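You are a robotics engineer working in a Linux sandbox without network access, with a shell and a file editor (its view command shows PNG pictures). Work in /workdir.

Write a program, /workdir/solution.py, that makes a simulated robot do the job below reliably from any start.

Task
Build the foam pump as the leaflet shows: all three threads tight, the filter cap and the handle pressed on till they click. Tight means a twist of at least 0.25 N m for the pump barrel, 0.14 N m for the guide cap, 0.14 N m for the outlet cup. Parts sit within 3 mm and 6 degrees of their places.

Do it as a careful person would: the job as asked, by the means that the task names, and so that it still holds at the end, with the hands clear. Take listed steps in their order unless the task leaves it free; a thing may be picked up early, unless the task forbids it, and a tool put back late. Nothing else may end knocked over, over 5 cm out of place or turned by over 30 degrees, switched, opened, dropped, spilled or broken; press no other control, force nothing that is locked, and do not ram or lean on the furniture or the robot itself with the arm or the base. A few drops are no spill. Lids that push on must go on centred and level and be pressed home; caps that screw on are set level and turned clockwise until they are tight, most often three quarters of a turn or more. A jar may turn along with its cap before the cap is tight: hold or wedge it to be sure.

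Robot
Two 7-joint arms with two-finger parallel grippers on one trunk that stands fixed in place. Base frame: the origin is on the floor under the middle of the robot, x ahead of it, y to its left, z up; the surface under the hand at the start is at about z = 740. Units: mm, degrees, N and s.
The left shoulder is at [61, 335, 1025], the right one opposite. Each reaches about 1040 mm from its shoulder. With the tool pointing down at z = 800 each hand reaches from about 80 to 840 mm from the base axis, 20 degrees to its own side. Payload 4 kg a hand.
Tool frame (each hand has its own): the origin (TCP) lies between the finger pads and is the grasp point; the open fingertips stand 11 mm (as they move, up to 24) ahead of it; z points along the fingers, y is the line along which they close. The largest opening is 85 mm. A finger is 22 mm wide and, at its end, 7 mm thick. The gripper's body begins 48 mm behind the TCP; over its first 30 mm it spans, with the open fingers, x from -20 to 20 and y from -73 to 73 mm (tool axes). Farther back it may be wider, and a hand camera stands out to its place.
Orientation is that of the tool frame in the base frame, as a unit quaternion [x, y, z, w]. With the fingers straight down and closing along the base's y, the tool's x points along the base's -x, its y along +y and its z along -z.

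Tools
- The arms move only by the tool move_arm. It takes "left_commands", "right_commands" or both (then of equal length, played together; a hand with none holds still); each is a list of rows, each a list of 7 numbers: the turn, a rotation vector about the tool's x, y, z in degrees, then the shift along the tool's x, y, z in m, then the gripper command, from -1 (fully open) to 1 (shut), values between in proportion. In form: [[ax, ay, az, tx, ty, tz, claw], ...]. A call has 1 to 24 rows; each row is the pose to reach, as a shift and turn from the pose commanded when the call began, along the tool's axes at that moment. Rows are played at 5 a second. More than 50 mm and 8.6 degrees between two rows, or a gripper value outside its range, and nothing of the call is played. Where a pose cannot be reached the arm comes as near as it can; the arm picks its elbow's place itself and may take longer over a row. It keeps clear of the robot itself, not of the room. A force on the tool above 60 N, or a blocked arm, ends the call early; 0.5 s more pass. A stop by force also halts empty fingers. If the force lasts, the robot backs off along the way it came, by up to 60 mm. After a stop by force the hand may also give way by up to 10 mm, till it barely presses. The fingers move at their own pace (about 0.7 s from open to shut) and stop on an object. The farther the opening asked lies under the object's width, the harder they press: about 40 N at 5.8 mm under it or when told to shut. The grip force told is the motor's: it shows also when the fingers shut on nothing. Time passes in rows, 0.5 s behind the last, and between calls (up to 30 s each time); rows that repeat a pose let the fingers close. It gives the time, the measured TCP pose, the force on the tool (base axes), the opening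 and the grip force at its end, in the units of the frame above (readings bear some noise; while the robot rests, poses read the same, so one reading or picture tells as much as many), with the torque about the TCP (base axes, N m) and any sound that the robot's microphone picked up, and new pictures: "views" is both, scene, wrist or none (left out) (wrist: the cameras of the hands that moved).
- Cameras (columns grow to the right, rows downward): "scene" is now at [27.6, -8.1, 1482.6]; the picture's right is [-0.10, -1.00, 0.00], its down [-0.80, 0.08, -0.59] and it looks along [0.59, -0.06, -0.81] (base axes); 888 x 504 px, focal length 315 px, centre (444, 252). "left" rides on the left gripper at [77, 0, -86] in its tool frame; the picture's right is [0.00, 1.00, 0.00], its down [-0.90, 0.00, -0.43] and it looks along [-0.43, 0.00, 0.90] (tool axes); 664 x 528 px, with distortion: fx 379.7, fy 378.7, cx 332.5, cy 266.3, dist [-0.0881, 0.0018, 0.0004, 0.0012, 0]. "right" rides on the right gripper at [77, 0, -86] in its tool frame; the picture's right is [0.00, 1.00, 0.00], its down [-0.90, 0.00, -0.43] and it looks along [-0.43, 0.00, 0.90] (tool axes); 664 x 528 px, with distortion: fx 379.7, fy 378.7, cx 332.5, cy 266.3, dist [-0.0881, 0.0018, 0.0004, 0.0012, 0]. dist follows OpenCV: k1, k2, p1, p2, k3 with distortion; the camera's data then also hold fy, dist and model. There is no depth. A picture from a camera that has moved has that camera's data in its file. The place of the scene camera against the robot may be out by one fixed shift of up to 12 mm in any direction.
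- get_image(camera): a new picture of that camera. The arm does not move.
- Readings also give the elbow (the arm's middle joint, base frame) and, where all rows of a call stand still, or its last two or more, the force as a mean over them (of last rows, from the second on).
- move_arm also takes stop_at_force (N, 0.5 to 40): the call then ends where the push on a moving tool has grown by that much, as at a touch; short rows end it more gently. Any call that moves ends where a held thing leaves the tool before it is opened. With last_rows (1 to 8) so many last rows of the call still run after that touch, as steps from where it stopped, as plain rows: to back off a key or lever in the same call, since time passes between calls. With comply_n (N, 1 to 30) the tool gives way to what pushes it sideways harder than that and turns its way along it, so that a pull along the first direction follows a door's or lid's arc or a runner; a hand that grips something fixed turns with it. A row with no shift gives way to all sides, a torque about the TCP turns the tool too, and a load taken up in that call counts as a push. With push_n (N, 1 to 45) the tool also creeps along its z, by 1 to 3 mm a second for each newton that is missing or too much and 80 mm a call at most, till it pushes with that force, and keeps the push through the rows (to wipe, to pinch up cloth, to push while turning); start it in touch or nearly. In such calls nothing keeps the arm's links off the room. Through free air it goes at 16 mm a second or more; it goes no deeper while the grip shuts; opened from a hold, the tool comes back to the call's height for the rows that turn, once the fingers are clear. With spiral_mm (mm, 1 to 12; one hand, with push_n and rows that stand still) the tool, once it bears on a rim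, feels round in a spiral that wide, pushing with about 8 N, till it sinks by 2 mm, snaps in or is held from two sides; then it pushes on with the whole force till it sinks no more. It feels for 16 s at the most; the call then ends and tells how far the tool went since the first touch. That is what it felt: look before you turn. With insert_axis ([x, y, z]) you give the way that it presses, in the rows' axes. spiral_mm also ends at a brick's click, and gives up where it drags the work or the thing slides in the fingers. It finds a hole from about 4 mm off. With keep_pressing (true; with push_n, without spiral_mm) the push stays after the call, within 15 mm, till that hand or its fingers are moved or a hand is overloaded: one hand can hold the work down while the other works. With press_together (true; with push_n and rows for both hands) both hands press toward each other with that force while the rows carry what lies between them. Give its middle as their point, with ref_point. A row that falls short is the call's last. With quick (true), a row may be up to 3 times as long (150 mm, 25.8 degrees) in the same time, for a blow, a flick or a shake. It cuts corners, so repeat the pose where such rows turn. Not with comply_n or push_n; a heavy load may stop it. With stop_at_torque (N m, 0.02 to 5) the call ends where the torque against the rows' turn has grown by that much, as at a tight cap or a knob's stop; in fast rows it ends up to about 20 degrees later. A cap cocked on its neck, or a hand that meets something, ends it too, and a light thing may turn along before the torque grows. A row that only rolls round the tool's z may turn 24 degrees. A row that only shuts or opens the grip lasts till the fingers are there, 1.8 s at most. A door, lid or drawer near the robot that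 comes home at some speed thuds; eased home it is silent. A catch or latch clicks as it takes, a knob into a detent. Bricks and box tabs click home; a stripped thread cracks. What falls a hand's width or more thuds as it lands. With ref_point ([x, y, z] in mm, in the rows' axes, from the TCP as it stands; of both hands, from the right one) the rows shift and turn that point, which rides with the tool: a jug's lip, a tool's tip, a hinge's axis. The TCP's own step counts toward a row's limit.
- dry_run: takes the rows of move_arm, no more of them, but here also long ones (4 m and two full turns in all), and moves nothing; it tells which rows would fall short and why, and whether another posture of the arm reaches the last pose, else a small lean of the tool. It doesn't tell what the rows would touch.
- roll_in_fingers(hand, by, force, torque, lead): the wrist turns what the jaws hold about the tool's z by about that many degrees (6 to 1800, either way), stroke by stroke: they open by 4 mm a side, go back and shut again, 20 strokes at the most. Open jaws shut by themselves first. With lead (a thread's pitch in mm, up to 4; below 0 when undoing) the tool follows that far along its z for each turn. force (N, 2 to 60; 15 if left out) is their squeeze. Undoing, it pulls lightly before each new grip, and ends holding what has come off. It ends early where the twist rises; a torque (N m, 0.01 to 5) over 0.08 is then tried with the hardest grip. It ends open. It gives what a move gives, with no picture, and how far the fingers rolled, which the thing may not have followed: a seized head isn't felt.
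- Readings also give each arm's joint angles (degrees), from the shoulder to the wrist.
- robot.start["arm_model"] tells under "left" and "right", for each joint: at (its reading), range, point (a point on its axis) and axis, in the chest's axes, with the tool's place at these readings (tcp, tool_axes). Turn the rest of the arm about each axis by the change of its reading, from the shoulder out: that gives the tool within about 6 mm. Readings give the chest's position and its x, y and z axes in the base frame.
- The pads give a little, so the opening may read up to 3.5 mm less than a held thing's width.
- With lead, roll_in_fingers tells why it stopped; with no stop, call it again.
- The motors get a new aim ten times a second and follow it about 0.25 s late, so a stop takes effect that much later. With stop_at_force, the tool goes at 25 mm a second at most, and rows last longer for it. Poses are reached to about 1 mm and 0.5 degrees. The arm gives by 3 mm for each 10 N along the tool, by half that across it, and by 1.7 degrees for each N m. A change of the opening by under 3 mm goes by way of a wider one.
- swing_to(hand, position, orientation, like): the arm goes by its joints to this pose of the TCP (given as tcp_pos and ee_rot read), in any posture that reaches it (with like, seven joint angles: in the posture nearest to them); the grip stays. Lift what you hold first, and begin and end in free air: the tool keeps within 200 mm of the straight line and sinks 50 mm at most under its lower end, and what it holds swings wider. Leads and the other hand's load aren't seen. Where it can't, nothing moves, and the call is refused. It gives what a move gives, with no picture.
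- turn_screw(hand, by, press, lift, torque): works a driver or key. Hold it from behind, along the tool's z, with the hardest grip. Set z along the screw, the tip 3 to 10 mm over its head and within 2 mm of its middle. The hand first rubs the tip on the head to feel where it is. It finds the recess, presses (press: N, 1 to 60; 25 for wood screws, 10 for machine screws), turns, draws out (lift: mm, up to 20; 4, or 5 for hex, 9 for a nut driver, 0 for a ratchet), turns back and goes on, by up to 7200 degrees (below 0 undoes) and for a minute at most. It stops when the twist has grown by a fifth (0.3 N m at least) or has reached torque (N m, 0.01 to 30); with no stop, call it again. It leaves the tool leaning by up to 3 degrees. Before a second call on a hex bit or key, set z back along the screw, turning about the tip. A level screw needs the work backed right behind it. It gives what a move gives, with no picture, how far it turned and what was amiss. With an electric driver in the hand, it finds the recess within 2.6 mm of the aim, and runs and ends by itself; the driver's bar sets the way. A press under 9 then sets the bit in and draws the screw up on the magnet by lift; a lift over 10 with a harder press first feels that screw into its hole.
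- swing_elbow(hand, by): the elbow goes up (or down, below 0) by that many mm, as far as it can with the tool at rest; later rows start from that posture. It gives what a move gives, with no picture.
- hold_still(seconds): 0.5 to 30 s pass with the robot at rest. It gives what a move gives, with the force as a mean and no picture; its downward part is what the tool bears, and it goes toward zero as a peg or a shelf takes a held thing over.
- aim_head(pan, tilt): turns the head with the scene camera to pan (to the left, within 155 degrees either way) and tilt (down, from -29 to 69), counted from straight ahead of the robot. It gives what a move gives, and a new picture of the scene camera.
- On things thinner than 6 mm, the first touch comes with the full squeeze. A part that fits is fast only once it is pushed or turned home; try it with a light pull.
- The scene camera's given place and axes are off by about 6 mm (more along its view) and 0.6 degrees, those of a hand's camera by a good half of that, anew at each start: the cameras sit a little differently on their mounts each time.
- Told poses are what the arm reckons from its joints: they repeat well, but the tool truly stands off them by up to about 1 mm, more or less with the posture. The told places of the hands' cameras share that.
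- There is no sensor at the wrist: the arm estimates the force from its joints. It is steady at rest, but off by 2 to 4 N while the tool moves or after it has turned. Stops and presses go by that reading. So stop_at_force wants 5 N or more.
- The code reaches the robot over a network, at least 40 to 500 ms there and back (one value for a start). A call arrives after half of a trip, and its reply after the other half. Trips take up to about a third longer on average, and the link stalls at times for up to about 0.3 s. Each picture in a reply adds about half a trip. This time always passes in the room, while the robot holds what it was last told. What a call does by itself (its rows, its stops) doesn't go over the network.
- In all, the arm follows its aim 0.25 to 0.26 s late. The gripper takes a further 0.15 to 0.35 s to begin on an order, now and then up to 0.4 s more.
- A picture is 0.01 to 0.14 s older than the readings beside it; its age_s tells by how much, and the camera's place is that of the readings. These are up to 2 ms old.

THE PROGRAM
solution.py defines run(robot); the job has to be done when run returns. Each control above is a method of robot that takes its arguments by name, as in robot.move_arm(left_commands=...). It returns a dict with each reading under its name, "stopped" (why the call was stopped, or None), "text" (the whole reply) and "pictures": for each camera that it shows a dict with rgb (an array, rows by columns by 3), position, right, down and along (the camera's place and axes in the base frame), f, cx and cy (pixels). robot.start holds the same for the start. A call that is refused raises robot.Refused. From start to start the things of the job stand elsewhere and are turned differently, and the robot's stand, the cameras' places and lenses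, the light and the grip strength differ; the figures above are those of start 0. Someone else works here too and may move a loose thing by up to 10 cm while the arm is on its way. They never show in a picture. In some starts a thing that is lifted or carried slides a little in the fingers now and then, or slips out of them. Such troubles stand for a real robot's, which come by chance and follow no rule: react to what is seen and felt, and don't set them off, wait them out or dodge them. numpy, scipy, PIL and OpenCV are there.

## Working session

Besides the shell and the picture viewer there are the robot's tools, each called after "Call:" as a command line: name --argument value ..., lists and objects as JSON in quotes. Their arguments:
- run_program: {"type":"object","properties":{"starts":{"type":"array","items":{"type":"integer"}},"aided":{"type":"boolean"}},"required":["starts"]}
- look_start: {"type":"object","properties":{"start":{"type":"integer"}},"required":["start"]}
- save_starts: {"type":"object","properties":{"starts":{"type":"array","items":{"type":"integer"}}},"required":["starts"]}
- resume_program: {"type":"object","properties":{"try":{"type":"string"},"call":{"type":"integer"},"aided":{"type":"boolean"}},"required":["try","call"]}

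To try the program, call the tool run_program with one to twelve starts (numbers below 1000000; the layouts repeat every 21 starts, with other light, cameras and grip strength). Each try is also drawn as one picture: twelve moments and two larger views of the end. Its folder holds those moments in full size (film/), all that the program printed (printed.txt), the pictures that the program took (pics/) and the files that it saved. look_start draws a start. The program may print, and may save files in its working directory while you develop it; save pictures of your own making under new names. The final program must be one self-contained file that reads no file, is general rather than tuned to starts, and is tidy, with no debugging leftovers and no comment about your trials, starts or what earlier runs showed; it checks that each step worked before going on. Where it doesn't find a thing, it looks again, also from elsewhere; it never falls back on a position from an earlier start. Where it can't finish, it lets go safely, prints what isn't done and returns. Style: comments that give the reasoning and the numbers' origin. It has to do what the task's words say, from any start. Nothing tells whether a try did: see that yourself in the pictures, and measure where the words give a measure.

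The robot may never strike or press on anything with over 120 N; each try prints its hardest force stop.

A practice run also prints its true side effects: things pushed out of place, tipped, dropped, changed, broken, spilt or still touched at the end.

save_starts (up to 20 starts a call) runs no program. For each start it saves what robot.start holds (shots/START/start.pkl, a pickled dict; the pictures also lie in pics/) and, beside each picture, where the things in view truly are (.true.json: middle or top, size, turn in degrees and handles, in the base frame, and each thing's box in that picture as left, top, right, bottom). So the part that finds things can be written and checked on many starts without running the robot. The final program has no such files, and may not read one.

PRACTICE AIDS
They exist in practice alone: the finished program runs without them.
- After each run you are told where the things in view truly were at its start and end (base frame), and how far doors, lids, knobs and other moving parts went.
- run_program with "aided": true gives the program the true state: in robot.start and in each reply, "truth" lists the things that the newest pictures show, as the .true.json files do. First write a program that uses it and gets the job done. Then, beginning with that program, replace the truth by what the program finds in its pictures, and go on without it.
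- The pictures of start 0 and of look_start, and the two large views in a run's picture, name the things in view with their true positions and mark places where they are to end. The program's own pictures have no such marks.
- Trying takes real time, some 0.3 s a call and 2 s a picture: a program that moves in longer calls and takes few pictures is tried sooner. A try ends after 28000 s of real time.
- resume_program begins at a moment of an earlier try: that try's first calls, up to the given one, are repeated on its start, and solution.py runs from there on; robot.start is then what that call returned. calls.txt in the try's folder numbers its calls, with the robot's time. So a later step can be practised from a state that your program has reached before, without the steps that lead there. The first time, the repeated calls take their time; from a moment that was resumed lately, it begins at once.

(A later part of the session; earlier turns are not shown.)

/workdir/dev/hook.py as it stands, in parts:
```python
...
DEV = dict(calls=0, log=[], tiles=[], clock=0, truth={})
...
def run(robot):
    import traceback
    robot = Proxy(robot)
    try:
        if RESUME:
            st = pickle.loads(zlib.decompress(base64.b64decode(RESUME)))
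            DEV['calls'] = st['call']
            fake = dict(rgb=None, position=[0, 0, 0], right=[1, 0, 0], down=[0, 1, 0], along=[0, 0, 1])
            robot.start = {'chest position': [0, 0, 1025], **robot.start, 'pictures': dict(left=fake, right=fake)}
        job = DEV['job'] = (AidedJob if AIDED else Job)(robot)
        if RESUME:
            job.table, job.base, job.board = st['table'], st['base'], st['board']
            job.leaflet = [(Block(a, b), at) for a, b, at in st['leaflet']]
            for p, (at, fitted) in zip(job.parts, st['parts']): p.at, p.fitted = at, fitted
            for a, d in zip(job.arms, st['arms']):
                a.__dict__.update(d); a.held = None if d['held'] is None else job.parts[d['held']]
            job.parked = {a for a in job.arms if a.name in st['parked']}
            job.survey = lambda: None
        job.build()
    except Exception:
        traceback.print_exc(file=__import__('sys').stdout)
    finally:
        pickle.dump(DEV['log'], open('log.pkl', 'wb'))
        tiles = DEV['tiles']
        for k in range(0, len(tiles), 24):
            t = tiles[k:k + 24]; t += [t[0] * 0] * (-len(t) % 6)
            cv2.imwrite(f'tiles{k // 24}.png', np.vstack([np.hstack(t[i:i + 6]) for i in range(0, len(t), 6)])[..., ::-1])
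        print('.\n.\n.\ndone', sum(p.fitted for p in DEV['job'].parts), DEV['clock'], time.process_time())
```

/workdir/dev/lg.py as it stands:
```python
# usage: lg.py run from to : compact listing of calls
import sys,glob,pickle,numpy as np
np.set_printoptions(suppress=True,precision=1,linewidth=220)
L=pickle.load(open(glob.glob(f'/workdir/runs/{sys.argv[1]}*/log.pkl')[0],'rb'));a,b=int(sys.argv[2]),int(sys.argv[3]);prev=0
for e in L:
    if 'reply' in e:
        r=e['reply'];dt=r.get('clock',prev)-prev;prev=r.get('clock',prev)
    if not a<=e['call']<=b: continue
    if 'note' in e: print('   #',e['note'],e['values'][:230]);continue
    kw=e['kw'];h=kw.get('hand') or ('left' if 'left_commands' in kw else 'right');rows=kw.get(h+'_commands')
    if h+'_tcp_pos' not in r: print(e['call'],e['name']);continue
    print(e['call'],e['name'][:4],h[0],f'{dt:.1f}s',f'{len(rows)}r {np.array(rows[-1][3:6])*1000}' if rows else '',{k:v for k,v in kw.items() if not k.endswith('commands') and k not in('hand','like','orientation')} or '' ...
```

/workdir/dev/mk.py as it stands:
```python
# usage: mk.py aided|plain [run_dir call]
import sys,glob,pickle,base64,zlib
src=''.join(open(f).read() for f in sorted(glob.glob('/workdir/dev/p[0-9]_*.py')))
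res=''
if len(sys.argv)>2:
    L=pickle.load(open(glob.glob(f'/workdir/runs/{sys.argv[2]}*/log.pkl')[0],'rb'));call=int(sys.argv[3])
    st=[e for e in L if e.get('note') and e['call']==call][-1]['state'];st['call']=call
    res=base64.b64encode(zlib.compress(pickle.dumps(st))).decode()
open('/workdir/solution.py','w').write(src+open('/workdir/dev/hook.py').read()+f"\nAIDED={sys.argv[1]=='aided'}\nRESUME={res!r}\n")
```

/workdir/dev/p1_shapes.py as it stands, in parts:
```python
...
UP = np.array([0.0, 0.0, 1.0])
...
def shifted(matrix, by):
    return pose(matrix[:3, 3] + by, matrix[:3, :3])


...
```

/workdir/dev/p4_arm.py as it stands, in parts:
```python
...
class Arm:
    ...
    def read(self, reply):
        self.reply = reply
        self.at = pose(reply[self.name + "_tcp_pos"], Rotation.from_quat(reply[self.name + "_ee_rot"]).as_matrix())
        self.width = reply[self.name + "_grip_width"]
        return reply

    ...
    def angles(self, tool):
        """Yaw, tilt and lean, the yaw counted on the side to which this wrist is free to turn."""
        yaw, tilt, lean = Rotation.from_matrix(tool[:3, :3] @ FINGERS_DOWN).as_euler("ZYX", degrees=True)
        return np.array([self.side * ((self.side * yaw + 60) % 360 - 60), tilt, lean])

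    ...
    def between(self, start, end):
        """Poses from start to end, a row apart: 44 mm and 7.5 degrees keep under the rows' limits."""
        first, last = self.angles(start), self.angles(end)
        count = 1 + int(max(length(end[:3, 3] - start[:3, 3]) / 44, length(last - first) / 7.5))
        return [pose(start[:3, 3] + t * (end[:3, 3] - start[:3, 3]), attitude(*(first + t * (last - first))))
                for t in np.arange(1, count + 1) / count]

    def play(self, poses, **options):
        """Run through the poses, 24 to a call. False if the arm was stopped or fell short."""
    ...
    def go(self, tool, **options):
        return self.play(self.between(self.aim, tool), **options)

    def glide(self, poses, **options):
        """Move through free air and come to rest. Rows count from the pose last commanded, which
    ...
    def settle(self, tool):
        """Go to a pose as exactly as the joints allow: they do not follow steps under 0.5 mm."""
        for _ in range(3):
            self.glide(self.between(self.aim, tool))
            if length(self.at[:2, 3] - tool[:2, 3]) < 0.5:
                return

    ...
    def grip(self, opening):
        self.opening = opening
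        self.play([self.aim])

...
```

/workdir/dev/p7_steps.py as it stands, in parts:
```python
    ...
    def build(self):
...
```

View /workdir/runs/011_start8/tiles0.png

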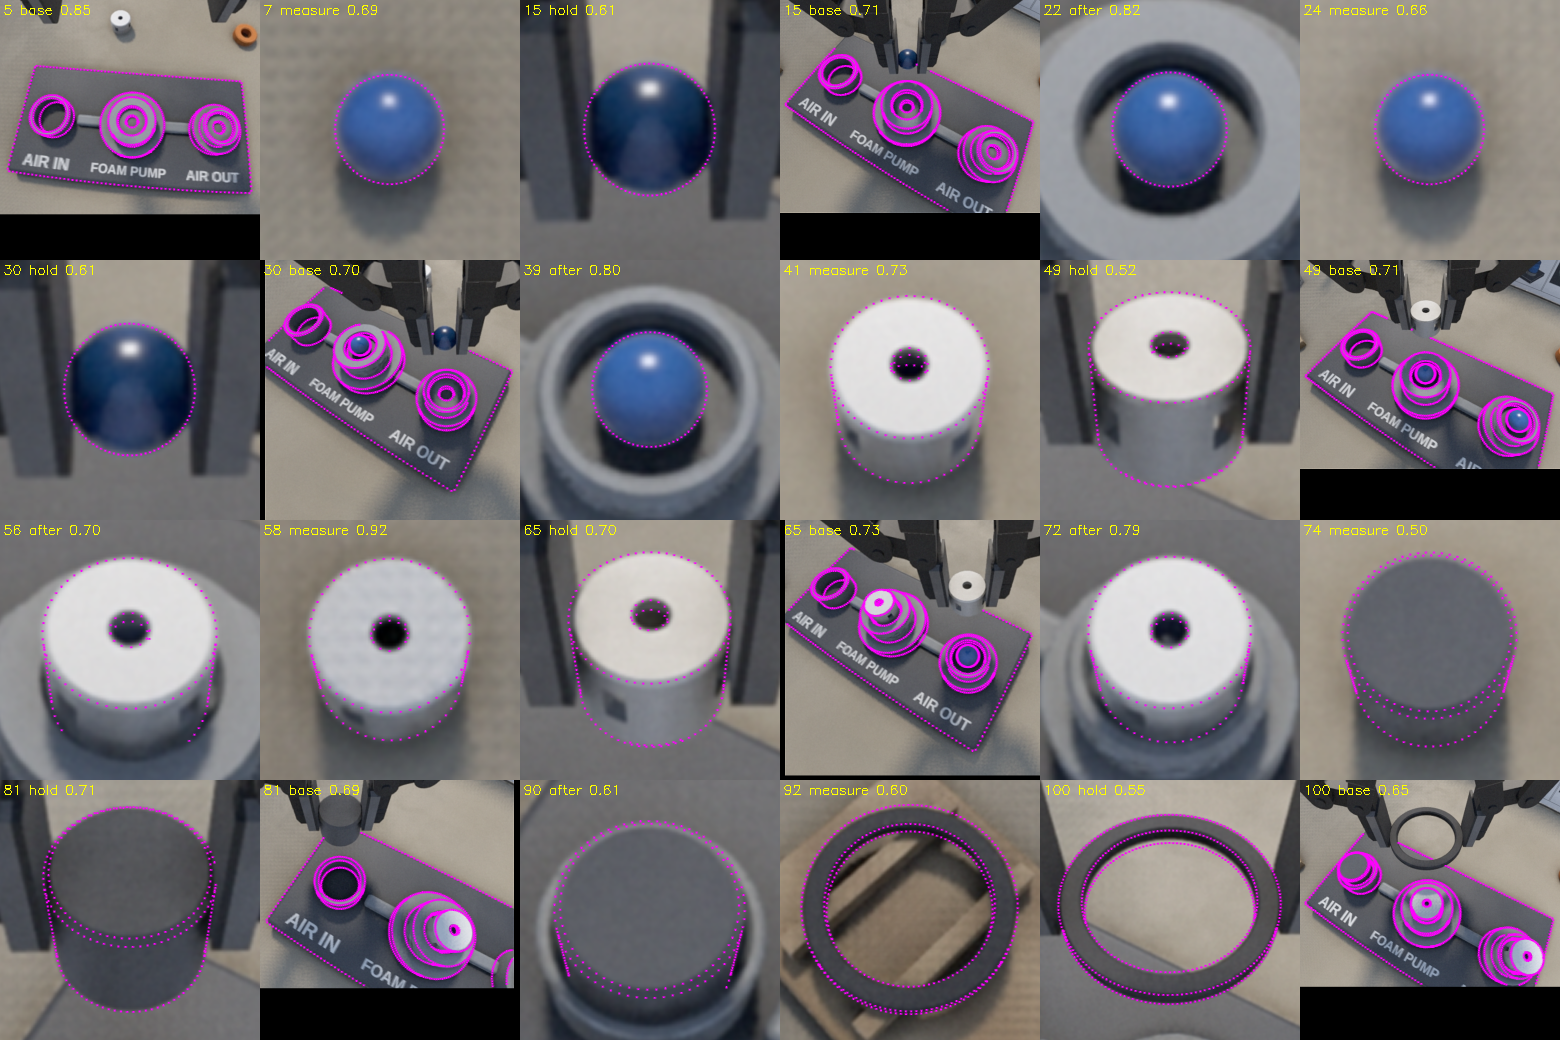

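View /workdir/runs/011_start8/tiles1.png

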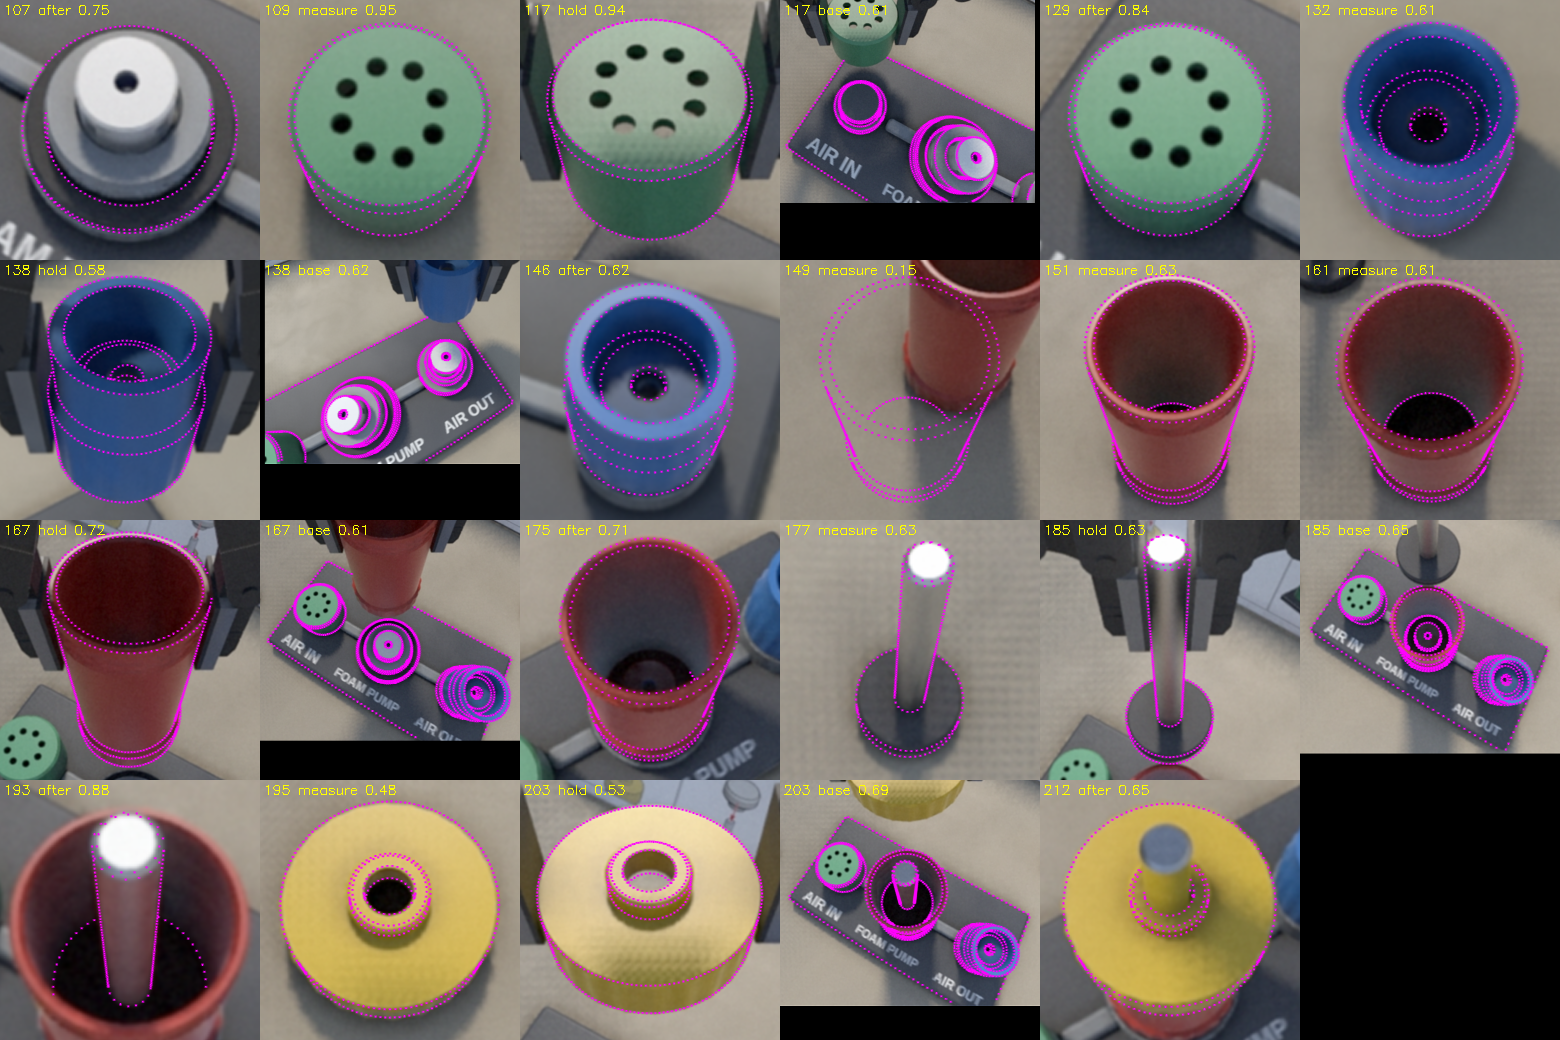

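```bash
cd /workdir/dev; python3 lg.py 011 115 126 | cut -c1-230; python3 - <<'E'
import pickle
L=pickle.load(open('../runs/011_start8/log.pkl','rb'))
print([(e['call'],e['reply']['heard']) for e in L if 'reply' in e and e['reply'].get('heard')])
for e in L:
    if 'reply' in e and e['call'] in(2,3,131,132,138,141,142,143,146,147,148,214): print(e['call'],e['reply']['right_joint angles'],e['reply']['right_tcp_pos'],e['reply']['right_ee_rot'],e['reply']['right_elbow'])
for e in L:
    if 'reply' in e and e['call'] in(170,171,172,207,208,213): print(e['call'],e['reply']['left_joint angles'],e['reply']['left_ee_rot'],e['reply']['left_elbow'])
m=L[0]['reply']['arm_model']
for h in m: print(h,m[h] if not isinstance(m[h],dict) else {k:(v if k!='joints' else [(j['at'],j['range']) for j in v]) for k,v in m[h].items()})
E
```

```text
115 move l 1.2s 1r [0. 0. 0.]  [360.1, -195.5, 770.0] w 44.7 g 16.0 F [-0.2, 0.6, -0.3]  
   # grip filter cap 44.70 16.00 [-0.2  0.6 -0.3]
116 move l 4.7s 21r [-415.1  156.1  -55.1]  [643.2, 147.0, 824.1] w 44.7 g 16.2 F [0.1, 0.8, 0.6]  
117 move l 1.0s 2r [ 0. -0.  0.] {'views': 'wrist'} [643.2, 146.9, 824.2] w 44.7 g 16.0 F [0.2, 1.2, 0.3]  
   # hold [-0.21 -0.16  0.17] [-0.27 -0.15  0.24] [-0.46  0.33 57.  ] 0.92 TRUE [644.0, 148.0, 809.0] [794.0, 825.0] tilt 0 yaw -45.0
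   # base [ 0.27 -0.02  0.  ]
118 move l 1.4s 2r [43.4  1.9  2.2]  [603.9, 126.7, 822.5] w 44.7 g 15.9 F [0.1, 0.5, -0.4]  
119 move l 0.9s 2r [-0.4  0.1  6.2]  [604.8, 126.8, 815.8] w 44.5 g 16.0 F [1.0, 0.0, 0.3]  
120 move l 1.0s 2r [ 0.1  0.3 -0.2]  [604.0, 127.8, 816.3] w 44.5 g 15.7 F [-0.3, 0.0, 0.3]  
121 move l 1.0s 2r [-0.  -0.4  0.1]  [604.2, 126.9, 816.0] w 44.5 g 15.8 F [-0.9, -0.3, -0.6]  
122 move l 3.4s 14r [-0.4  0.1 31.4] {'stop_at_force': 7} [604.9, 127.3, 787.9] w 44.5 g 16.2 F [-2.5, 0.5, 6.1]  
   # insert filter cap 0 [0.49 0.13 1.72] None [-2.5  0.5  6.1] None TRUE [606.0, 128.0, 773.0] [758.0, 788.0] tilt 0 yaw -45.0
123 move l 2.1s 8r [ 0. -0.  0.] {'push_n': 20} [605.9, 127.5, 784.4] w 43.9 g 19.6 F [-4.0, 5.0, 19.7]  
   # press 20 [ 1.49  0.33 -1.78] None [-4.   5.  19.7] None
124 move l 2.2s 8r [0. 0. 0.] {'push_n': 30} [605.9, 127.6, 784.3] w 43.9 g 19.2 F [-7.5, 7.3, 28.6]  
   # press 30 [ 1.49  0.43 -1.88] None [-7.5  7.3 28.6] None
125 move l 1.6s 8r [ 0. -0. -0.] {'push_n': 43} [606.2, 127.9, 784.0] w 43.9 g 15.5 F [-6.9, 6.2, 11.5] stopped in row 6 (left hand): the held thing left the tool; the commanded pose is now the measured one 
   # press 43 [ 1.79  0.73 -2.18] stopped in row 6 (left hand): the held thing left the tool; the commanded pose is now the measured one [-6.9  6.2 11.5] None
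126 move l 1.6s 1r [ 0.  0. -0.]  [606.1, 128.0, 784.0] w 54.9 g 0.1 F [1.6, 0.1, 0.3]  
[]
2 [-19.7, 9.5, -36.8, 82.7, 5.6, 89.4, 158.3] [419.8, -260.5, 1129.6] [0.043, 0.999, 0.002, 0.002] [118.9, -357.8, 1440.0]
3 [-43.5, 8.9, -15.4, 87.0, 2.6, 84.7, 157.8] [379.6, -519.7, 1101.4] [0.424, 0.906, -0.002, -0.002] [102.0, -377.9, 1441.1]
131 [-13.7, 59.9, -18.6, 53.4, 17.1, 69.3, 147.8] [703.6, -402.9, 817.8] [0.259, 0.966, 0.0, -0.003] [411.0, -421.0, 1238.1]
132 [-13.7, 59.8, -18.6, 53.4, 17.1, 69.3, 147.8] [703.7, -403.0, 818.4] [0.259, 0.966, 0.001, -0.002] [411.0, -421.0, 1238.1]
138 [18.7, 57.5, -18.6, 53.5, 16.6, 71.0, 115.6] [639.9, -48.7, 842.8] [0.259, 0.966, 0.0, 0.001] [397.0, -222.0, 1253.0]
141 [20.5, 56.7, -18.6, 62.2, 17.0, 63.5, 111.2] [605.2, -28.5, 810.1] [0.26, 0.966, 0.002, -0.002] [390.0, -213.0, 1257.9]
142 [45.2, 58.4, 37.4, 65.1, -34.9, 66.3, -168.4] [604.7, -28.1, 805.2] [-0.172, 0.985, 0.004, 0.005] [318.9, -78.9, 1242.1]
143 [45.2, 58.4, 37.4, 65.1, -34.9, 66.3, -168.4] [604.8, -28.1, 805.2] [-0.172, 0.985, 0.004, 0.005] [318.9, -78.9, 1242.1]
146 [42.7, 58.0, 38.5, 53.4, -33.2, 77.0, -172.1] [628.3, -19.4, 863.5] [-0.171, 0.985, 0.004, 0.004] [327.9, -90.8, 1244.9]
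147 [29.5, 30.6, 99.0, 88.9, -30.2, 95.6, -162.4] [380.9, -520.3, 1101.0] [0.423, 0.906, 0.0, -0.002] [257.8, -233.0, 1384.0]
148 [29.6, 30.7, 99.0, 88.9, -30.2, 95.6, -162.3] [380.8, -520.0, 1100.9] [0.423, 0.906, -0.001, -0.001] [257.9, -232.0, 1383.9]
214 [40.2, 72.5, 114.5, 75.4, -77.5, 117.5, -175.5] [586.9, -268.2, 974.7] [0.322, 0.947, 0.0, -0.001] [377.1, -81.1, 1145.1]
170 [17.2, 51.5, -22.1, 62.6, 18.3, 68.5, 111.6] [-0.261, 0.965, -0.005, 0.003] [375.1, 238.8, 1288.9]
171 [10.1, 56.2, -40.8, 62.0, 34.5, 72.6, 162.5] [0.256, 0.967, -0.003, 0.002] [402.9, 276.0, 1261.9]
172 [10.1, 56.2, -40.8, 62.0, 34.5, 72.6, 162.5] [0.256, 0.967, -0.003, 0.002] [402.9, 276.0, 1261.9]
207 [13.6, 52.8, -32.9, 58.7, 26.5, 75.3, 107.4] [-0.261, 0.965, 0.001, -0.002] [385.0, 258.1, 1282.1]
208 [10.4, 54.9, -42.2, 59.9, 35.0, 76.2, 162.7] [0.258, 0.966, 0.004, 0.004] [397.9, 275.0, 1270.1]
213 [-53.9, 9.9, -27.8, 86.8, 4.6, 84.7, 155.9] [-0.424, 0.906, 0.0, -0.003] [96.0, 389.9, 1440.0]
left {'at': [23.59, 24.9, 40.26, 86.67, -16.43, 74.41, -161.43], 'range': [[-175.0, 175.0], [-126.0, 126.0], [-175.0, 175.0], [2.0, 145.0], [-175.0, 175.0], [-117.0, 117.0], [-175.0, 175.0]], 'point': [[60.0, 330.0, -128.4], [62.2, 334.9, 0.0], [145.9, 305.3, 190.8], [228.5, 263.9, 379.9], [420.5, 321.5, 322.3], [517.4, 353.6, 293.9], [517.6, 353.4, 126.4]], 'axis': [[0.0, 0.0, -1.0], [0.4002, 0.9164, 0.0], [0.3859, -0.1685, 0.907], [-0.2317, 0.934, 0.2721], [0.9139, 0.3048, -0.2681], [-0.3165, 0.9486, -0.0004], [0.0008, -0.0001, -1.0]], 'slides': [False, False, False, False, False, False, False], 'tcp': [517.7, 353.4, -15.6], 'tool_axes': [[-1.0, 0.0021, -0.0008], [0.0021, 1.0, -0.0001], [0.0008, -0.0001, -1.0]]}
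right {'at': [-1.76, 19.56, -40.24, 82.09, 12.59, 82.89, 141.57], 'range': [[-175.0, 175.0], [-126.0, 126.0], [-175.0, 175.0], [2.0, 145.0], [-175.0, 175.0], [-117.0, 117.0], [-175.0, 175.0]], 'point': [[60.0, -330.0, -128.4], [59.8, -335.4, 0.0], [130.0, -343.9, 198.2], [196.7, -341.1, 397.9], [355.1, -207.7, 373.5], [437.4, -142.3, 360.4], [437.3, -142.1, 193.0]], 'axis': [[0.0, 0.0, 1.0], [0.0308, 0.9995, 0.0], [-0.3346, 0.0103, -0.9423], [-0.585, 0.7817, 0.2163], [-0.7778, -0.6162, 0.1235], [-0.621, 0.7838, 0.0], [-0.0002, -0.0002, 1.0]], 'slides': [False, False, False, False, False, False, False], 'tcp': [437.3, -142.1, 50.9], 'tool_axes': [[-1.0, 0.0006, -0.0002], [0.0006, 1.0, 0.0002], [0.0002, 0.0002, -1.0]]}
```

```bash
cd /workdir/dev; python3 - <<'E'
import pickle
L=pickle.load(open('../runs/011_start8/log.pkl','rb'))
for e in L:
    if 'reply' in e and 120<=e['call']<=128: print(e['call'],[{k:v for k,v in t.items() if k not in('box','name','size')} for t in e['reply']['truth'] if t['name'] in('filter cap','air filter')],e['reply']['left_moment'])
E
cat >> hook.py <<'E'


def show(tag, arm, name=None):
    r = arm.reply
    extra = {k: v for k, v in r.items() if not k.startswith(('left_', 'right_', 'chest', 'truth', 'text', 'pictures', 'head', 'clock')) and v is not None}
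    tr = [(t['centre'], t['foot_top_z'], t['yaw'], t['tilt']) for t in r.get('truth', []) if t['name'] in (name or ())]
    print(f"[{DEV['calls']}|{DEV['clock']:.0f}s]", tag, arm.at[:3, 3], 'yaw', round(arm.angles(arm.at)[0]), 'w', arm.width, 'g', r[arm.name + '_gripper_force'], 'F', r[arm.name + '_wrist_force'], 'M', r[arm.name + '_moment'], str(extra)[:260], tr)
E
python3 - <<'E'
s=open('/workdir/dev/hook.py').read()
s=s.replace("        job.build()\n","        experiment(job, robot) if 'experiment' in globals() else job.build()\n")
open('/workdir/dev/hook.py','w').write(s)
s=open('/workdir/dev/mk.py').read()
s=s.replace("RESUME={res!r}\\n\")","RESUME={res!r}\\n\"+(open(sys.argv[4]).read() if len(sys.argv)>4 else ''))")
open('/workdir/dev/mk.py','w').write(s)
E
cat > x1.py <<'E'
def experiment(job, robot):
    arm=job.arms[0];N=('filter cap',)
    arm.aim=arm.at
    for o in (40,35,25,0):
        arm.grip(o);show(f'grip {o}',arm,N)
    arm.play([arm.aim]*5);show('wait',arm,N)
    for push in (15,25,35,45):
        arm.play([arm.aim]*8,push_n=push);show(f'push {push}',arm,N)
    arm.grip(60);arm.glide(arm.between(arm.aim,shifted(arm.aim,UP*38)));show('up',arm,N)
    arm.grip(0);show('shut',arm,N)
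    arm.go(shifted(arm.aim,-UP*20),stop_at_force=6);show('touch',arm,N)
    for push in (15,25,35,45):
        arm.play([arm.aim]*8,push_n=push);show(f'tip push {push}',arm,N)
    arm.glide(arm.between(arm.aim,shifted(arm.aim,UP*20)));show('up',arm,N)
E
python3 mk.py aided 011 122 x1.py
```

```text
120 [{'centre': [605.0, 128.0, 770.0], 'yaw': -163.0, 'tilt': 0, 'foot_top_z': [757.0, 783.0]}, {'centre': [605.0, 129.0, 801.0], 'yaw': -44.0, 'tilt': 0, 'foot_top_z': [786.0, 816.0]}] [-0.09, -0.05, -0.01]
121 [{'centre': [605.0, 128.0, 770.0], 'yaw': -163.0, 'tilt': 0, 'foot_top_z': [757.0, 783.0]}, {'centre': [605.0, 128.0, 801.0], 'yaw': -44.0, 'tilt': 0, 'foot_top_z': [786.0, 816.0]}] [-0.08, -0.09, -0.01]
122 [{'centre': [605.0, 128.0, 770.0], 'yaw': -163.0, 'tilt': 0, 'foot_top_z': [757.0, 783.0]}, {'centre': [606.0, 128.0, 773.0], 'yaw': -45.0, 'tilt': 0, 'foot_top_z': [758.0, 788.0]}] [0.11, -0.05, -0.04]
123 [{'centre': [605.0, 128.0, 770.0], 'yaw': -163.0, 'tilt': 0, 'foot_top_z': [757.0, 783.0]}, {'centre': [605.0, 127.0, 773.0], 'yaw': -49.0, 'tilt': 0, 'foot_top_z': [758.0, 788.0]}] [-0.38, 0.1, -0.13]
124 [{'centre': [605.0, 128.0, 770.0], 'yaw': -163.0, 'tilt': 0, 'foot_top_z': [757.0, 783.0]}, {'centre': [605.0, 127.0, 773.0], 'yaw': -49.0, 'tilt': 0, 'foot_top_z': [758.0, 788.0]}] [-0.61, 0.11, -0.15]
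125 [{'centre': [605.0, 128.0, 770.0], 'yaw': -163.0, 'tilt': 0, 'foot_top_z': [757.0, 783.0]}, {'centre': [605.0, 128.0, 776.0], 'yaw': -49.0, 'tilt': 1, 'foot_top_z': [760.0, 791.0]}] [-0.19, 0.09, -0.33]
126 [{'centre': [605.0, 128.0, 770.0], 'yaw': -163.0, 'tilt': 0, 'foot_top_z': [757.0, 783.0]}, {'centre': [605.0, 128.0, 773.0], 'yaw': -49.0, 'tilt': 0, 'foot_top_z': [758.0, 788.0]}] [0.06, 0.03, -0.23]
127 [{'centre': [605.0, 128.0, 770.0], 'yaw': -163.0, 'tilt': 0, 'foot_top_z': [757.0, 783.0]}, {'centre': [605.0, 128.0, 773.0], 'yaw': -49.0, 'tilt': 0, 'foot_top_z': [758.0, 788.0]}] [0.0, -0.21, -0.08]
128 [{'centre': [605.0, 128.0, 770.0], 'yaw': -163.0, 'tilt': 0, 'foot_top_z': [757.0, 783.0]}, {'centre': [605.0, 128.0, 773.0], 'yaw': -49.0, 'tilt': 0, 'foot_top_z': [758.0, 788.0]}] [-0.25, -0.09, -0.17]
```

Call:
resume_program --try "runs/011_start8" --call 122 --aided true

```text
start 8: the program ran to its end; ended at 236 s after 18 calls; force stops 0; side effects: fp filter cap is still touched; picture: runs/012_start8/film.png
truly, at the start (base frame, mm): marble middle [718.0, 263.0, 748.0], turned -144.0 degrees; valve cage middle [728.0, 76.0, 750.0], turned -19.0 degrees; marble middle [456.0, 370.0, 748.0], turned 9.0 degrees; valve cage middle [661.0, 349.0, 750.0], turned 91.0 degrees; barrel seal middle [583.0, 358.0, 760.0], turned -106.0 degrees; piston middle [757.0, 339.0, 803.0], turned -124.0 degrees; rubber buffer middle [726.0, -81.0, 745.0], turned 180.0 degrees; air filter middle [528.0, -157.0, 753.0], turned -164.0 degrees; pump barrel middle [708.0, 498.0, 792.0], turned 118.0 degrees; guide cap middle [399.0, 113.0, 751.0], turned -50.0 degrees; pump handle middle [444.0, -127.0, 753.0], turned -42.0 degrees; outlet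 cup middle [678.0, -388.0, 763.0], turned -146.0 degrees; filter cap middle [361.0, -195.0, 755.0], turned -44.0 degrees; parts board middle [569.0, 309.0, 749.0], turned -106.0 degrees; foam pump base middle [605.0, 50.0, 763.0], turned -90.0 degrees
truly, at the end (base frame, mm): marble middle [605.0, 50.0, 784.0], turned 165.0 degrees; valve cage middle [605.0, 51.0, 788.0], turned -16.0 degrees; marble middle [605.0, -28.0, 785.0], turned 13.0 degrees; valve cage middle [606.0, -28.0, 789.0], turned 92.0 degrees; barrel seal middle [605.0, 50.0, 770.0], turned -106.0 degrees; piston middle [757.0, 339.0, 803.0], turned -124.0 degrees; rubber buffer middle [726.0, -81.0, 745.0], turned 180.0 degrees; pump barrel middle [708.0, 498.0, 792.0], turned 118.0 degrees; guide cap middle [399.0, 113.0, 751.0], turned -50.0 degrees; pump handle middle [444.0, -127.0, 753.0], turned -42.0 degrees; outlet cup middle [678.0, -388.0, 763.0], turned -146.0 degrees; filter cap middle [605.0, 128.0, 772.0], turned -50.0 degrees; foam pump base middle [605.0, 50.0, 763.0], turned -90.0 degrees; parts board middle [571.0, 308.0, 749.0], turned -106.0 degrees; leaflet middle [933.0, 64.0, 873.0], turned -95.0 degrees
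the tool's z of": [80.0, -340.0]} [([605.0, 128.0, 772.0], [757.0, 787.0], -46.0, 0)]
[131|221s] push 45 [606.1 127.4 783.9] yaw 30 w 45.5 g 17.5 F [-8.3, 8.1, 15.3] M [-0.49, -0.13, -0.25] {'stopped': 'stopped in row 5 (left hand): the held thing left the tool; the commanded pose is now the measured one', "left joints allow a turn about the tool's z of": [80.0, -340.0], 'heard': 'pop', 'stopped in row 5 (left hand)': 'the held thing left the too [([605.0, 127.0, 775.0], [759.0, 791.0], -48.0, 2)]
[133|224s] up [607.4 123.5 815.4] yaw 30 w 60.8 g 0.1 F [-0.5, -0.1, 1.1] M [-0.02, -0.1, -0.1] {"left joints allow a turn about the tool's z of": [80.0, -340.0]} [([605.0, 128.0, 773.0], [758.0, 788.0], -50.0, 0)]
[134|225s] shut [607.6 123.5 815.6] yaw 30 w 0.0 g 15.4 F [-0.1, 0.5, 0.4] M [-0.12, -0.06, -0.1] {"left joints allow a turn about the tool's z of": [80.0, -340.0]} [([605.0, 128.0, 773.0], [758.0, 788.0], -50.0, 0)]
[135|226s] touch [608.  123.9 812.5] yaw 30 w 0.0 g 15.8 F [0.7, -0.2, 1.0] M [0.11, -0.05, 0.02] {'stopped': "stopped in row 1 (left hand): the force on the tool changed by as much as was asked; the commanded pose now lies on the row's line, as far along as the tool got", "left joints allow a turn about the tool's z of": [80.0, -340.0], 'stopped in row 1  [([606.0, 128.0, 773.0], [758.0, 789.0], -50.0, 0)]
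[136|229s] tip push 15 [607.8 123.5 810.9] yaw 30 w 0.0 g 9.9 F [-6.3, 2.7, 15.9] M [0.14, -0.18, 0.13] {"left joints allow a turn about the tool's z of": [80.0, -340.0], 'heard': 'snap'} [([605.0, 128.0, 772.0], [757.0, 787.0], -50.0, 0)]
[137|231s] tip push 25 [607.8 123.4 810.7] yaw 30 w 0.0 g 10.5 F [-9.0, 3.8, 25.3] M [0.28, 0.04, 0.13] {"left joints allow a turn about the tool's z of": [80.0, -340.0]} [([605.0, 128.0, 772.0], [757.0, 787.0], -50.0, 0)]
[138|233s] tip push 35 [607.9 123.3 810.6] yaw 30 w 0.0 g 9.5 F [-13.3, 5.2, 35.0] M [0.36, 0.01, 0.12] {"left joints allow a turn about the tool's z of": [80.0, -340.0]} [([605.0, 128.0, 772.0], [757.0, 787.0], -50.0, 0)]
[139|235s] tip push 45 [607.9 123.2 810.6] yaw 30 w 0.0 g 9.7 F [-14.4, 6.8, 44.2] M [0.37, 0.19, 0.05] {"left joints allow a turn about the tool's z of": [80.0, -340.0]} [([605.0, 128.0, 772.0], [757.0, 787.0], -50.0, 0)]
[140|236s] up [608.1 123.2 810.9] yaw 30 w 0.0 g 10.0 F [-4.3, 2.8, 14.2] M [0.11, 0.14, 0.02] {"left joints allow a turn about the tool's z of": [80.0, -340.0]} [([605.0, 128.0, 772.0], [757.0, 787.0], -50.0, 0)]
.
.
.
done 6 236.1 0.367421819
```

```bash
cd /workdir/dev; python3 lg.py 012 122 140 | cut -c1-200; python3 - <<'E'
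import pickle
L=pickle.load(open('../runs/012_start8/log.pkl','rb'))
for e in L:
    if 'reply' in e : print(e['call'],e['reply'].get('heard'),[(t['centre'],t['foot_top_z'],t['tilt']) for t in e['reply']['truth'] if t['name'] in('filter cap',)],end='; ')
print(L[-1]['reply']['text'][:700])
E
```

```text
123 move l 1.7s 1r [-0. -0.  0.]  [604.7, 127.2, 788.2] w 44.7 g 12.4 F [0.3, -0.2, -0.2]  
124 move l 1.3s 1r [-0. -0.  0.]  [604.7, 127.3, 788.2] w 44.5 g 20.0 F [0.6, 0.2, -0.1]  
125 move l 0.7s 1r [-0. -0.  0.]  [604.7, 127.3, 788.2] w 44.5 g 20.1 F [0.7, 0.3, -0.3]  
126 move l 0.8s 1r [-0. -0.  0.]  [604.7, 127.3, 788.2] w 44.5 g 20.1 F [0.5, 0.3, -0.4]  
127 move l 1.6s 5r [-0. -0.  0.]  [604.7, 127.3, 788.2] w 44.5 g 19.5 F [0.7, 0.3, -0.4]  
128 move l 2.1s 8r [-0. -0.  0.] {'push_n': 15} [604.7, 127.4, 785.2] w 44.5 g 19.0 F [-3.7, 1.6, 14.4]  snap
129 move l 2.2s 8r [0. 0. 0.] {'push_n': 25} [604.8, 127.5, 785.0] w 44.5 g 19.3 F [-7.5, 4.9, 24.2]  
130 move l 2.2s 8r [-0.  0.  0.] {'push_n': 35} [604.9, 127.5, 784.2] w 45.2 g 19.4 F [-12.7, 5.9, 34.7]  
131 move l 1.4s 8r [0. 0. 0.] {'push_n': 45} [606.1, 127.4, 783.9] w 45.5 g 17.5 F [-8.3, 8.1, 15.3] stopped in row 5 (left hand): the held thing left the tool; the commanded pose is now the measured 
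132 move l 1.8s 1r [-0. -0. -0.]  [607.0, 128.1, 784.2] w 60.8 g 0.0 F [0.2, 0.1, 0.0]  
133 move l 1.1s 2r [  0.6  -0.9 -38. ]  [607.4, 123.5, 815.4] w 60.8 g 0.1 F [-0.5, -0.1, 1.1]  
134 move l 1.5s 1r [0. 0. 0.]  [607.6, 123.5, 815.6] w 0.0 g 15.4 F [-0.1, 0.5, 0.4]  
135 move l 1.1s 1r [-0.4  0.5 20. ] {'stop_at_force': 6} [608.0, 123.9, 812.5] w 0.0 g 15.8 F [0.7, -0.2, 1.0] stopped in row 1 (left hand): the force on the tool changed by as much as was asked; the 
136 move l 2.2s 8r [-0.  0.  0.] {'push_n': 15} [607.8, 123.5, 810.9] w 0.0 g 9.9 F [-6.3, 2.7, 15.9]  snap
137 move l 2.2s 8r [ 0. -0.  0.] {'push_n': 25} [607.8, 123.4, 810.7] w 0.0 g 10.5 F [-9.0, 3.8, 25.3]  
138 move l 2.1s 8r [ 0. -0.  0.] {'push_n': 35} [607.9, 123.3, 810.6] w 0.0 g 9.5 F [-13.3, 5.2, 35.0]  
139 move l 2.2s 8r [-0. -0.  0.] {'push_n': 45} [607.9, 123.2, 810.6] w 0.0 g 9.7 F [-14.4, 6.8, 44.2]  
140 move l 1.0s 2r [  0.1  -0.5 -20. ]  [608.1, 123.2, 810.9] w 0.0 g 10.0 F [-4.3, 2.8, 14.2]  
0 None [([606.0, 128.0, 773.0], [758.0, 788.0], 0)]; 123 None [([605.0, 128.0, 773.0], [758.0, 789.0], 0)]; 124 None [([605.0, 128.0, 773.0], [758.0, 789.0], 0)]; 125 None [([605.0, 128.0, 773.0], [758.0, 789.0], 0)]; 126 None [([605.0, 128.0, 773.0], [758.0, 789.0], 0)]; 127 None [([605.0, 128.0, 773.0], [758.0, 789.0], 0)]; 128 snap [([605.0, 128.0, 772.0], [757.0, 787.0], 0)]; 129 None [([605.0, 128.0, 772.0], [757.0, 787.0], 0)]; 130 None [([605.0, 128.0, 772.0], [757.0, 787.0], 0)]; 131 pop [([605.0, 127.0, 775.0], [759.0, 791.0], 2)]; 132 None [([605.0, 128.0, 773.0], [758.0, 788.0], 0)]; 133 None [([605.0, 128.0, 773.0], [758.0, 788.0], 0)]; 134 None [([605.0, 128.0, 773.0], [758.0, 788.0], 0)]; 135 None [([606.0, 128.0, 773.0], [758.0, 789.0], 0)]; 136 snap [([605.0, 128.0, 772.0], [757.0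, 787.0], 0)]; 137 None [([605.0, 128.0, 772.0], [757.0, 787.0], 0)]; 138 None [([605.0, 128.0, 772.0], [757.0, 787.0], 0)]; 139 None [([605.0, 128.0, 772.0], [757.0, 787.0], 0)]; 140 None [([605.0, 128.0, 772.0], [757.0, 787.0], 0)]; clock: 236.1
left_tcp_pos: [608.1, 123.2, 810.9]
left_ee_rot: [-0.259, 0.966, -0.012, -0.003]
left_wrist_force: [-4.3, 2.8, 14.2]
left_moment: [0.11, 0.14, 0.02]
left_grip_width: 0.0
left_gripper_force: 10.0
left_joint angles: [7.2, 52.9, -25.2, 73.3, 22.0, 57.9, 115.0]
left_elbow: [391.8, 294.0, 1280.8]
right_tcp_pos: [379.1, -519.6, 1101.7]
right_ee_rot: [0.423, 0.906, -0.002, -0.001]
right_wrist_force: [0.1, -0.2, 0.1]
right_moment: [-0.2, 0.13, -0.13]
right_grip_width: 85.3
right_gripper_force: 0.0
right_joint angles: [-43.4, 8.9, -15.3, 87.0, 2.6, 84.7, 157.9]
right_elbow: [101.8, -376.9, 1440.9]
left joints allow a turn about the tool's z of: [80.0, -340.0]
chest position: [-0.5, 0.0, 
```

```bash
cd /workdir/dev; python3 - <<'E'
s=open('/workdir/dev/hook.py').read()
s=s.replace("""not k.startswith(('left_', 'right_', 'chest', 'truth', 'text', 'pictures', 'head', 'clock'))""","""not k.startswith(('left_', 'right_', 'chest', 'truth', 'text', 'pictures', 'head', 'clock', 'stopped in', 'left joints', 'right joints'))""").replace("str(extra)[:260]","str(extra)[:200] if extra else ''")
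open('/workdir/dev/hook.py','w').write(s)
E
cat > x1.py <<'E'
def experiment(job, robot):
    arm=job.arms[0];N=('filter cap',)
    arm.aim=arm.at
    arm.grip(60);show('open',arm,N)
    top=shifted(arm.aim,UP*32)
    arm.settle(top);show('up',arm,N)
    arm.grip(0)
    arm.go(shifted(arm.aim,-UP*12),stop_at_force=5);show('touch',arm,N)
    for push in (6,9,12,20):
        arm.play([arm.aim]*10,push_n=push,comply_n=1.5);show(f'tip push {push}',arm,N)
    arm.play([arm.aim]*3);show('still',arm,N)
    for k in range(3):
        arm.play([shifted(arm.aim,UP*10)]*2);show('up10',arm,N)
E
python3 mk.py aided 011 122 x1.py
```

```text
(no output)
```

Call:
resume_program --try "runs/011_start8" --call 122 --aided true

```text
start 8: the program ran to its end; ended at 227 s after 12 calls; force stops 0; side effects: none; picture: runs/013_start8/film.png
truly, at the start (base frame, mm): marble middle [718.0, 263.0, 748.0], turned -144.0 degrees; valve cage middle [728.0, 76.0, 750.0], turned -19.0 degrees; marble middle [456.0, 370.0, 748.0], turned 9.0 degrees; valve cage middle [661.0, 349.0, 750.0], turned 91.0 degrees; barrel seal middle [583.0, 358.0, 760.0], turned -106.0 degrees; piston middle [757.0, 339.0, 803.0], turned -124.0 degrees; rubber buffer middle [726.0, -81.0, 745.0], turned 180.0 degrees; air filter middle [528.0, -157.0, 753.0], turned -164.0 degrees; pump barrel middle [708.0, 498.0, 792.0], turned 118.0 degrees; guide cap middle [399.0, 113.0, 751.0], turned -50.0 degrees; pump handle middle [444.0, -127.0, 753.0], turned -42.0 degrees; outlet cup middle [678.0, -388.0, 763.0], turned -146.0 degrees; filter cap middle [361.0, -195.0, 755.0], turned -44.0 degrees; parts board middle [569.0, 309.0, 749.0], turned -106.0 degrees; foam pump base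 middle [605.0, 50.0, 763.0], turned -90.0 degrees
truly, at the end (base frame, mm): marble middle [605.0, 50.0, 784.0], turned 166.0 degrees; valve cage middle [605.0, 51.0, 788.0], turned -16.0 degrees; valve cage middle [606.0, -28.0, 789.0], turned 92.0 degrees; barrel seal middle [605.0, 50.0, 770.0], turned -106.0 degrees; piston middle [757.0, 339.0, 803.0], turned -124.0 degrees; rubber buffer middle [726.0, -81.0, 745.0], turned 180.0 degrees; air filter middle [605.0, 128.0, 770.0], turned -163.0 degrees; pump barrel middle [708.0, 498.0, 792.0], turned 118.0 degrees; guide cap middle [399.0, 113.0, 751.0], turned -50.0 degrees; pump handle middle [444.0, -127.0, 753.0], turned -42.0 degrees; outlet cup middle [678.0, -388.0, 763.0], turned -146.0 degrees; filter cap middle [605.0, 128.0, 772.0], turned -45.0 degrees; foam pump base middle [605.0, 50.0, 763.0], turned -90.0 degrees; parts board middle [571.0, 308.0, 749.0], turned -106.0 degrees; leaflet middle [933.0, 64.0, 873.0], turned -95.0 degrees
[123|208s] open [604.8 127.3 788.1] yaw 30 w 60.1 g 0.1 F [0.5, -0.4, -0.5] M [0.11, -0.03, -0.08]  [([605.0, 128.0, 773.0], [758.0, 788.0], -45.0, 0)]
[124|209s] up [605.3 127.  817.4] yaw 30 w 60.1 g 0.0 F [1.3, 0.5, 1.1] M [-0.1, 0.16, -0.18]  [([605.0, 128.0, 773.0], [758.0, 788.0], -45.0, 0)]
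[126|212s] touch [605.1 127.1 812.3] yaw 30 w 0.0 g 10.2 F [-0.4, -0.7, 1.2] M [0.2, -0.05, 0.02] {'stopped': "stopped in row 1 (left hand): the force on the tool changed by as much as was asked; the commanded pose now lies on the row's line, as far along as the tool got"} [([605.0, 128.0, 773.0], [758.0, 788.0], -45.0, 0)]
[127|215s] tip push 6 [605.  126.9 812. ] yaw 30 w 0.0 g 9.8 F [0.5, -1.0, 5.8] M [0.27, 0.01, -0.02]  [([605.0, 128.0, 773.0], [758.0, 788.0], -45.0, 0)]
[128|217s] tip push 9 [605.3 126.6 811.9] yaw 30 w 0.0 g 10.0 F [-0.2, -0.3, 8.3] M [0.18, 0.12, -0.09]  [([606.0, 128.0, 773.0], [758.0, 788.0], -45.0, 0)]
[129|220s] tip push 12 [604.8 125.6 811.1] yaw 29 w 0.0 g 10.2 F [-0.7, 0.9, 12.7] M [0.0, -0.01, -0.05] {'heard': 'snap'} [([605.0, 128.0, 772.0], [757.0, 787.0], -45.0, 0)]
[130|222s] tip push 20 [604.9 125.7 811. ] yaw 29 w 0.0 g 10.0 F [-1.1, -2.0, 18.6] M [0.17, 0.01, -0.03]  [([605.0, 128.0, 772.0], [757.0, 787.0], -45.0, 0)]
[131|224s] still [604.9 125.7 811. ] yaw 29 w 0.0 g 10.1 F [-1.1, -2.1, 18.6] M [0.18, 0.01, -0.03]  [([605.0, 128.0, 772.0], [757.0, 787.0], -45.0, 0)]
[132|225s] up10 [603.5 126.8 811.3] yaw 29 w 0.0 g 9.7 F [1.6, -1.2, 4.0] M [0.05, -0.21, 0.01]  [([605.0, 128.0, 772.0], [757.0, 787.0], -45.0, 0)]
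[133|226s] up10 [601.3 128.2 817.6] yaw 29 w 0.0 g 15.8 F [0.2, -0.2, 0.4] M [0.08, 0.07, 0.02]  [([605.0, 128.0, 772.0], [757.0, 787.0], -45.0, 0)]
[134|227s] up10 [602.  127.3 827.1] yaw 29 w 0.0 g 16.7 F [-1.1, -0.3, 0.3] M [0.15, -0.12, 0.09]  [([605.0, 128.0, 772.0], [757.0, 787.0], -45.0, 0)]
.
.
.
done 6 226.6 0.3131541
```

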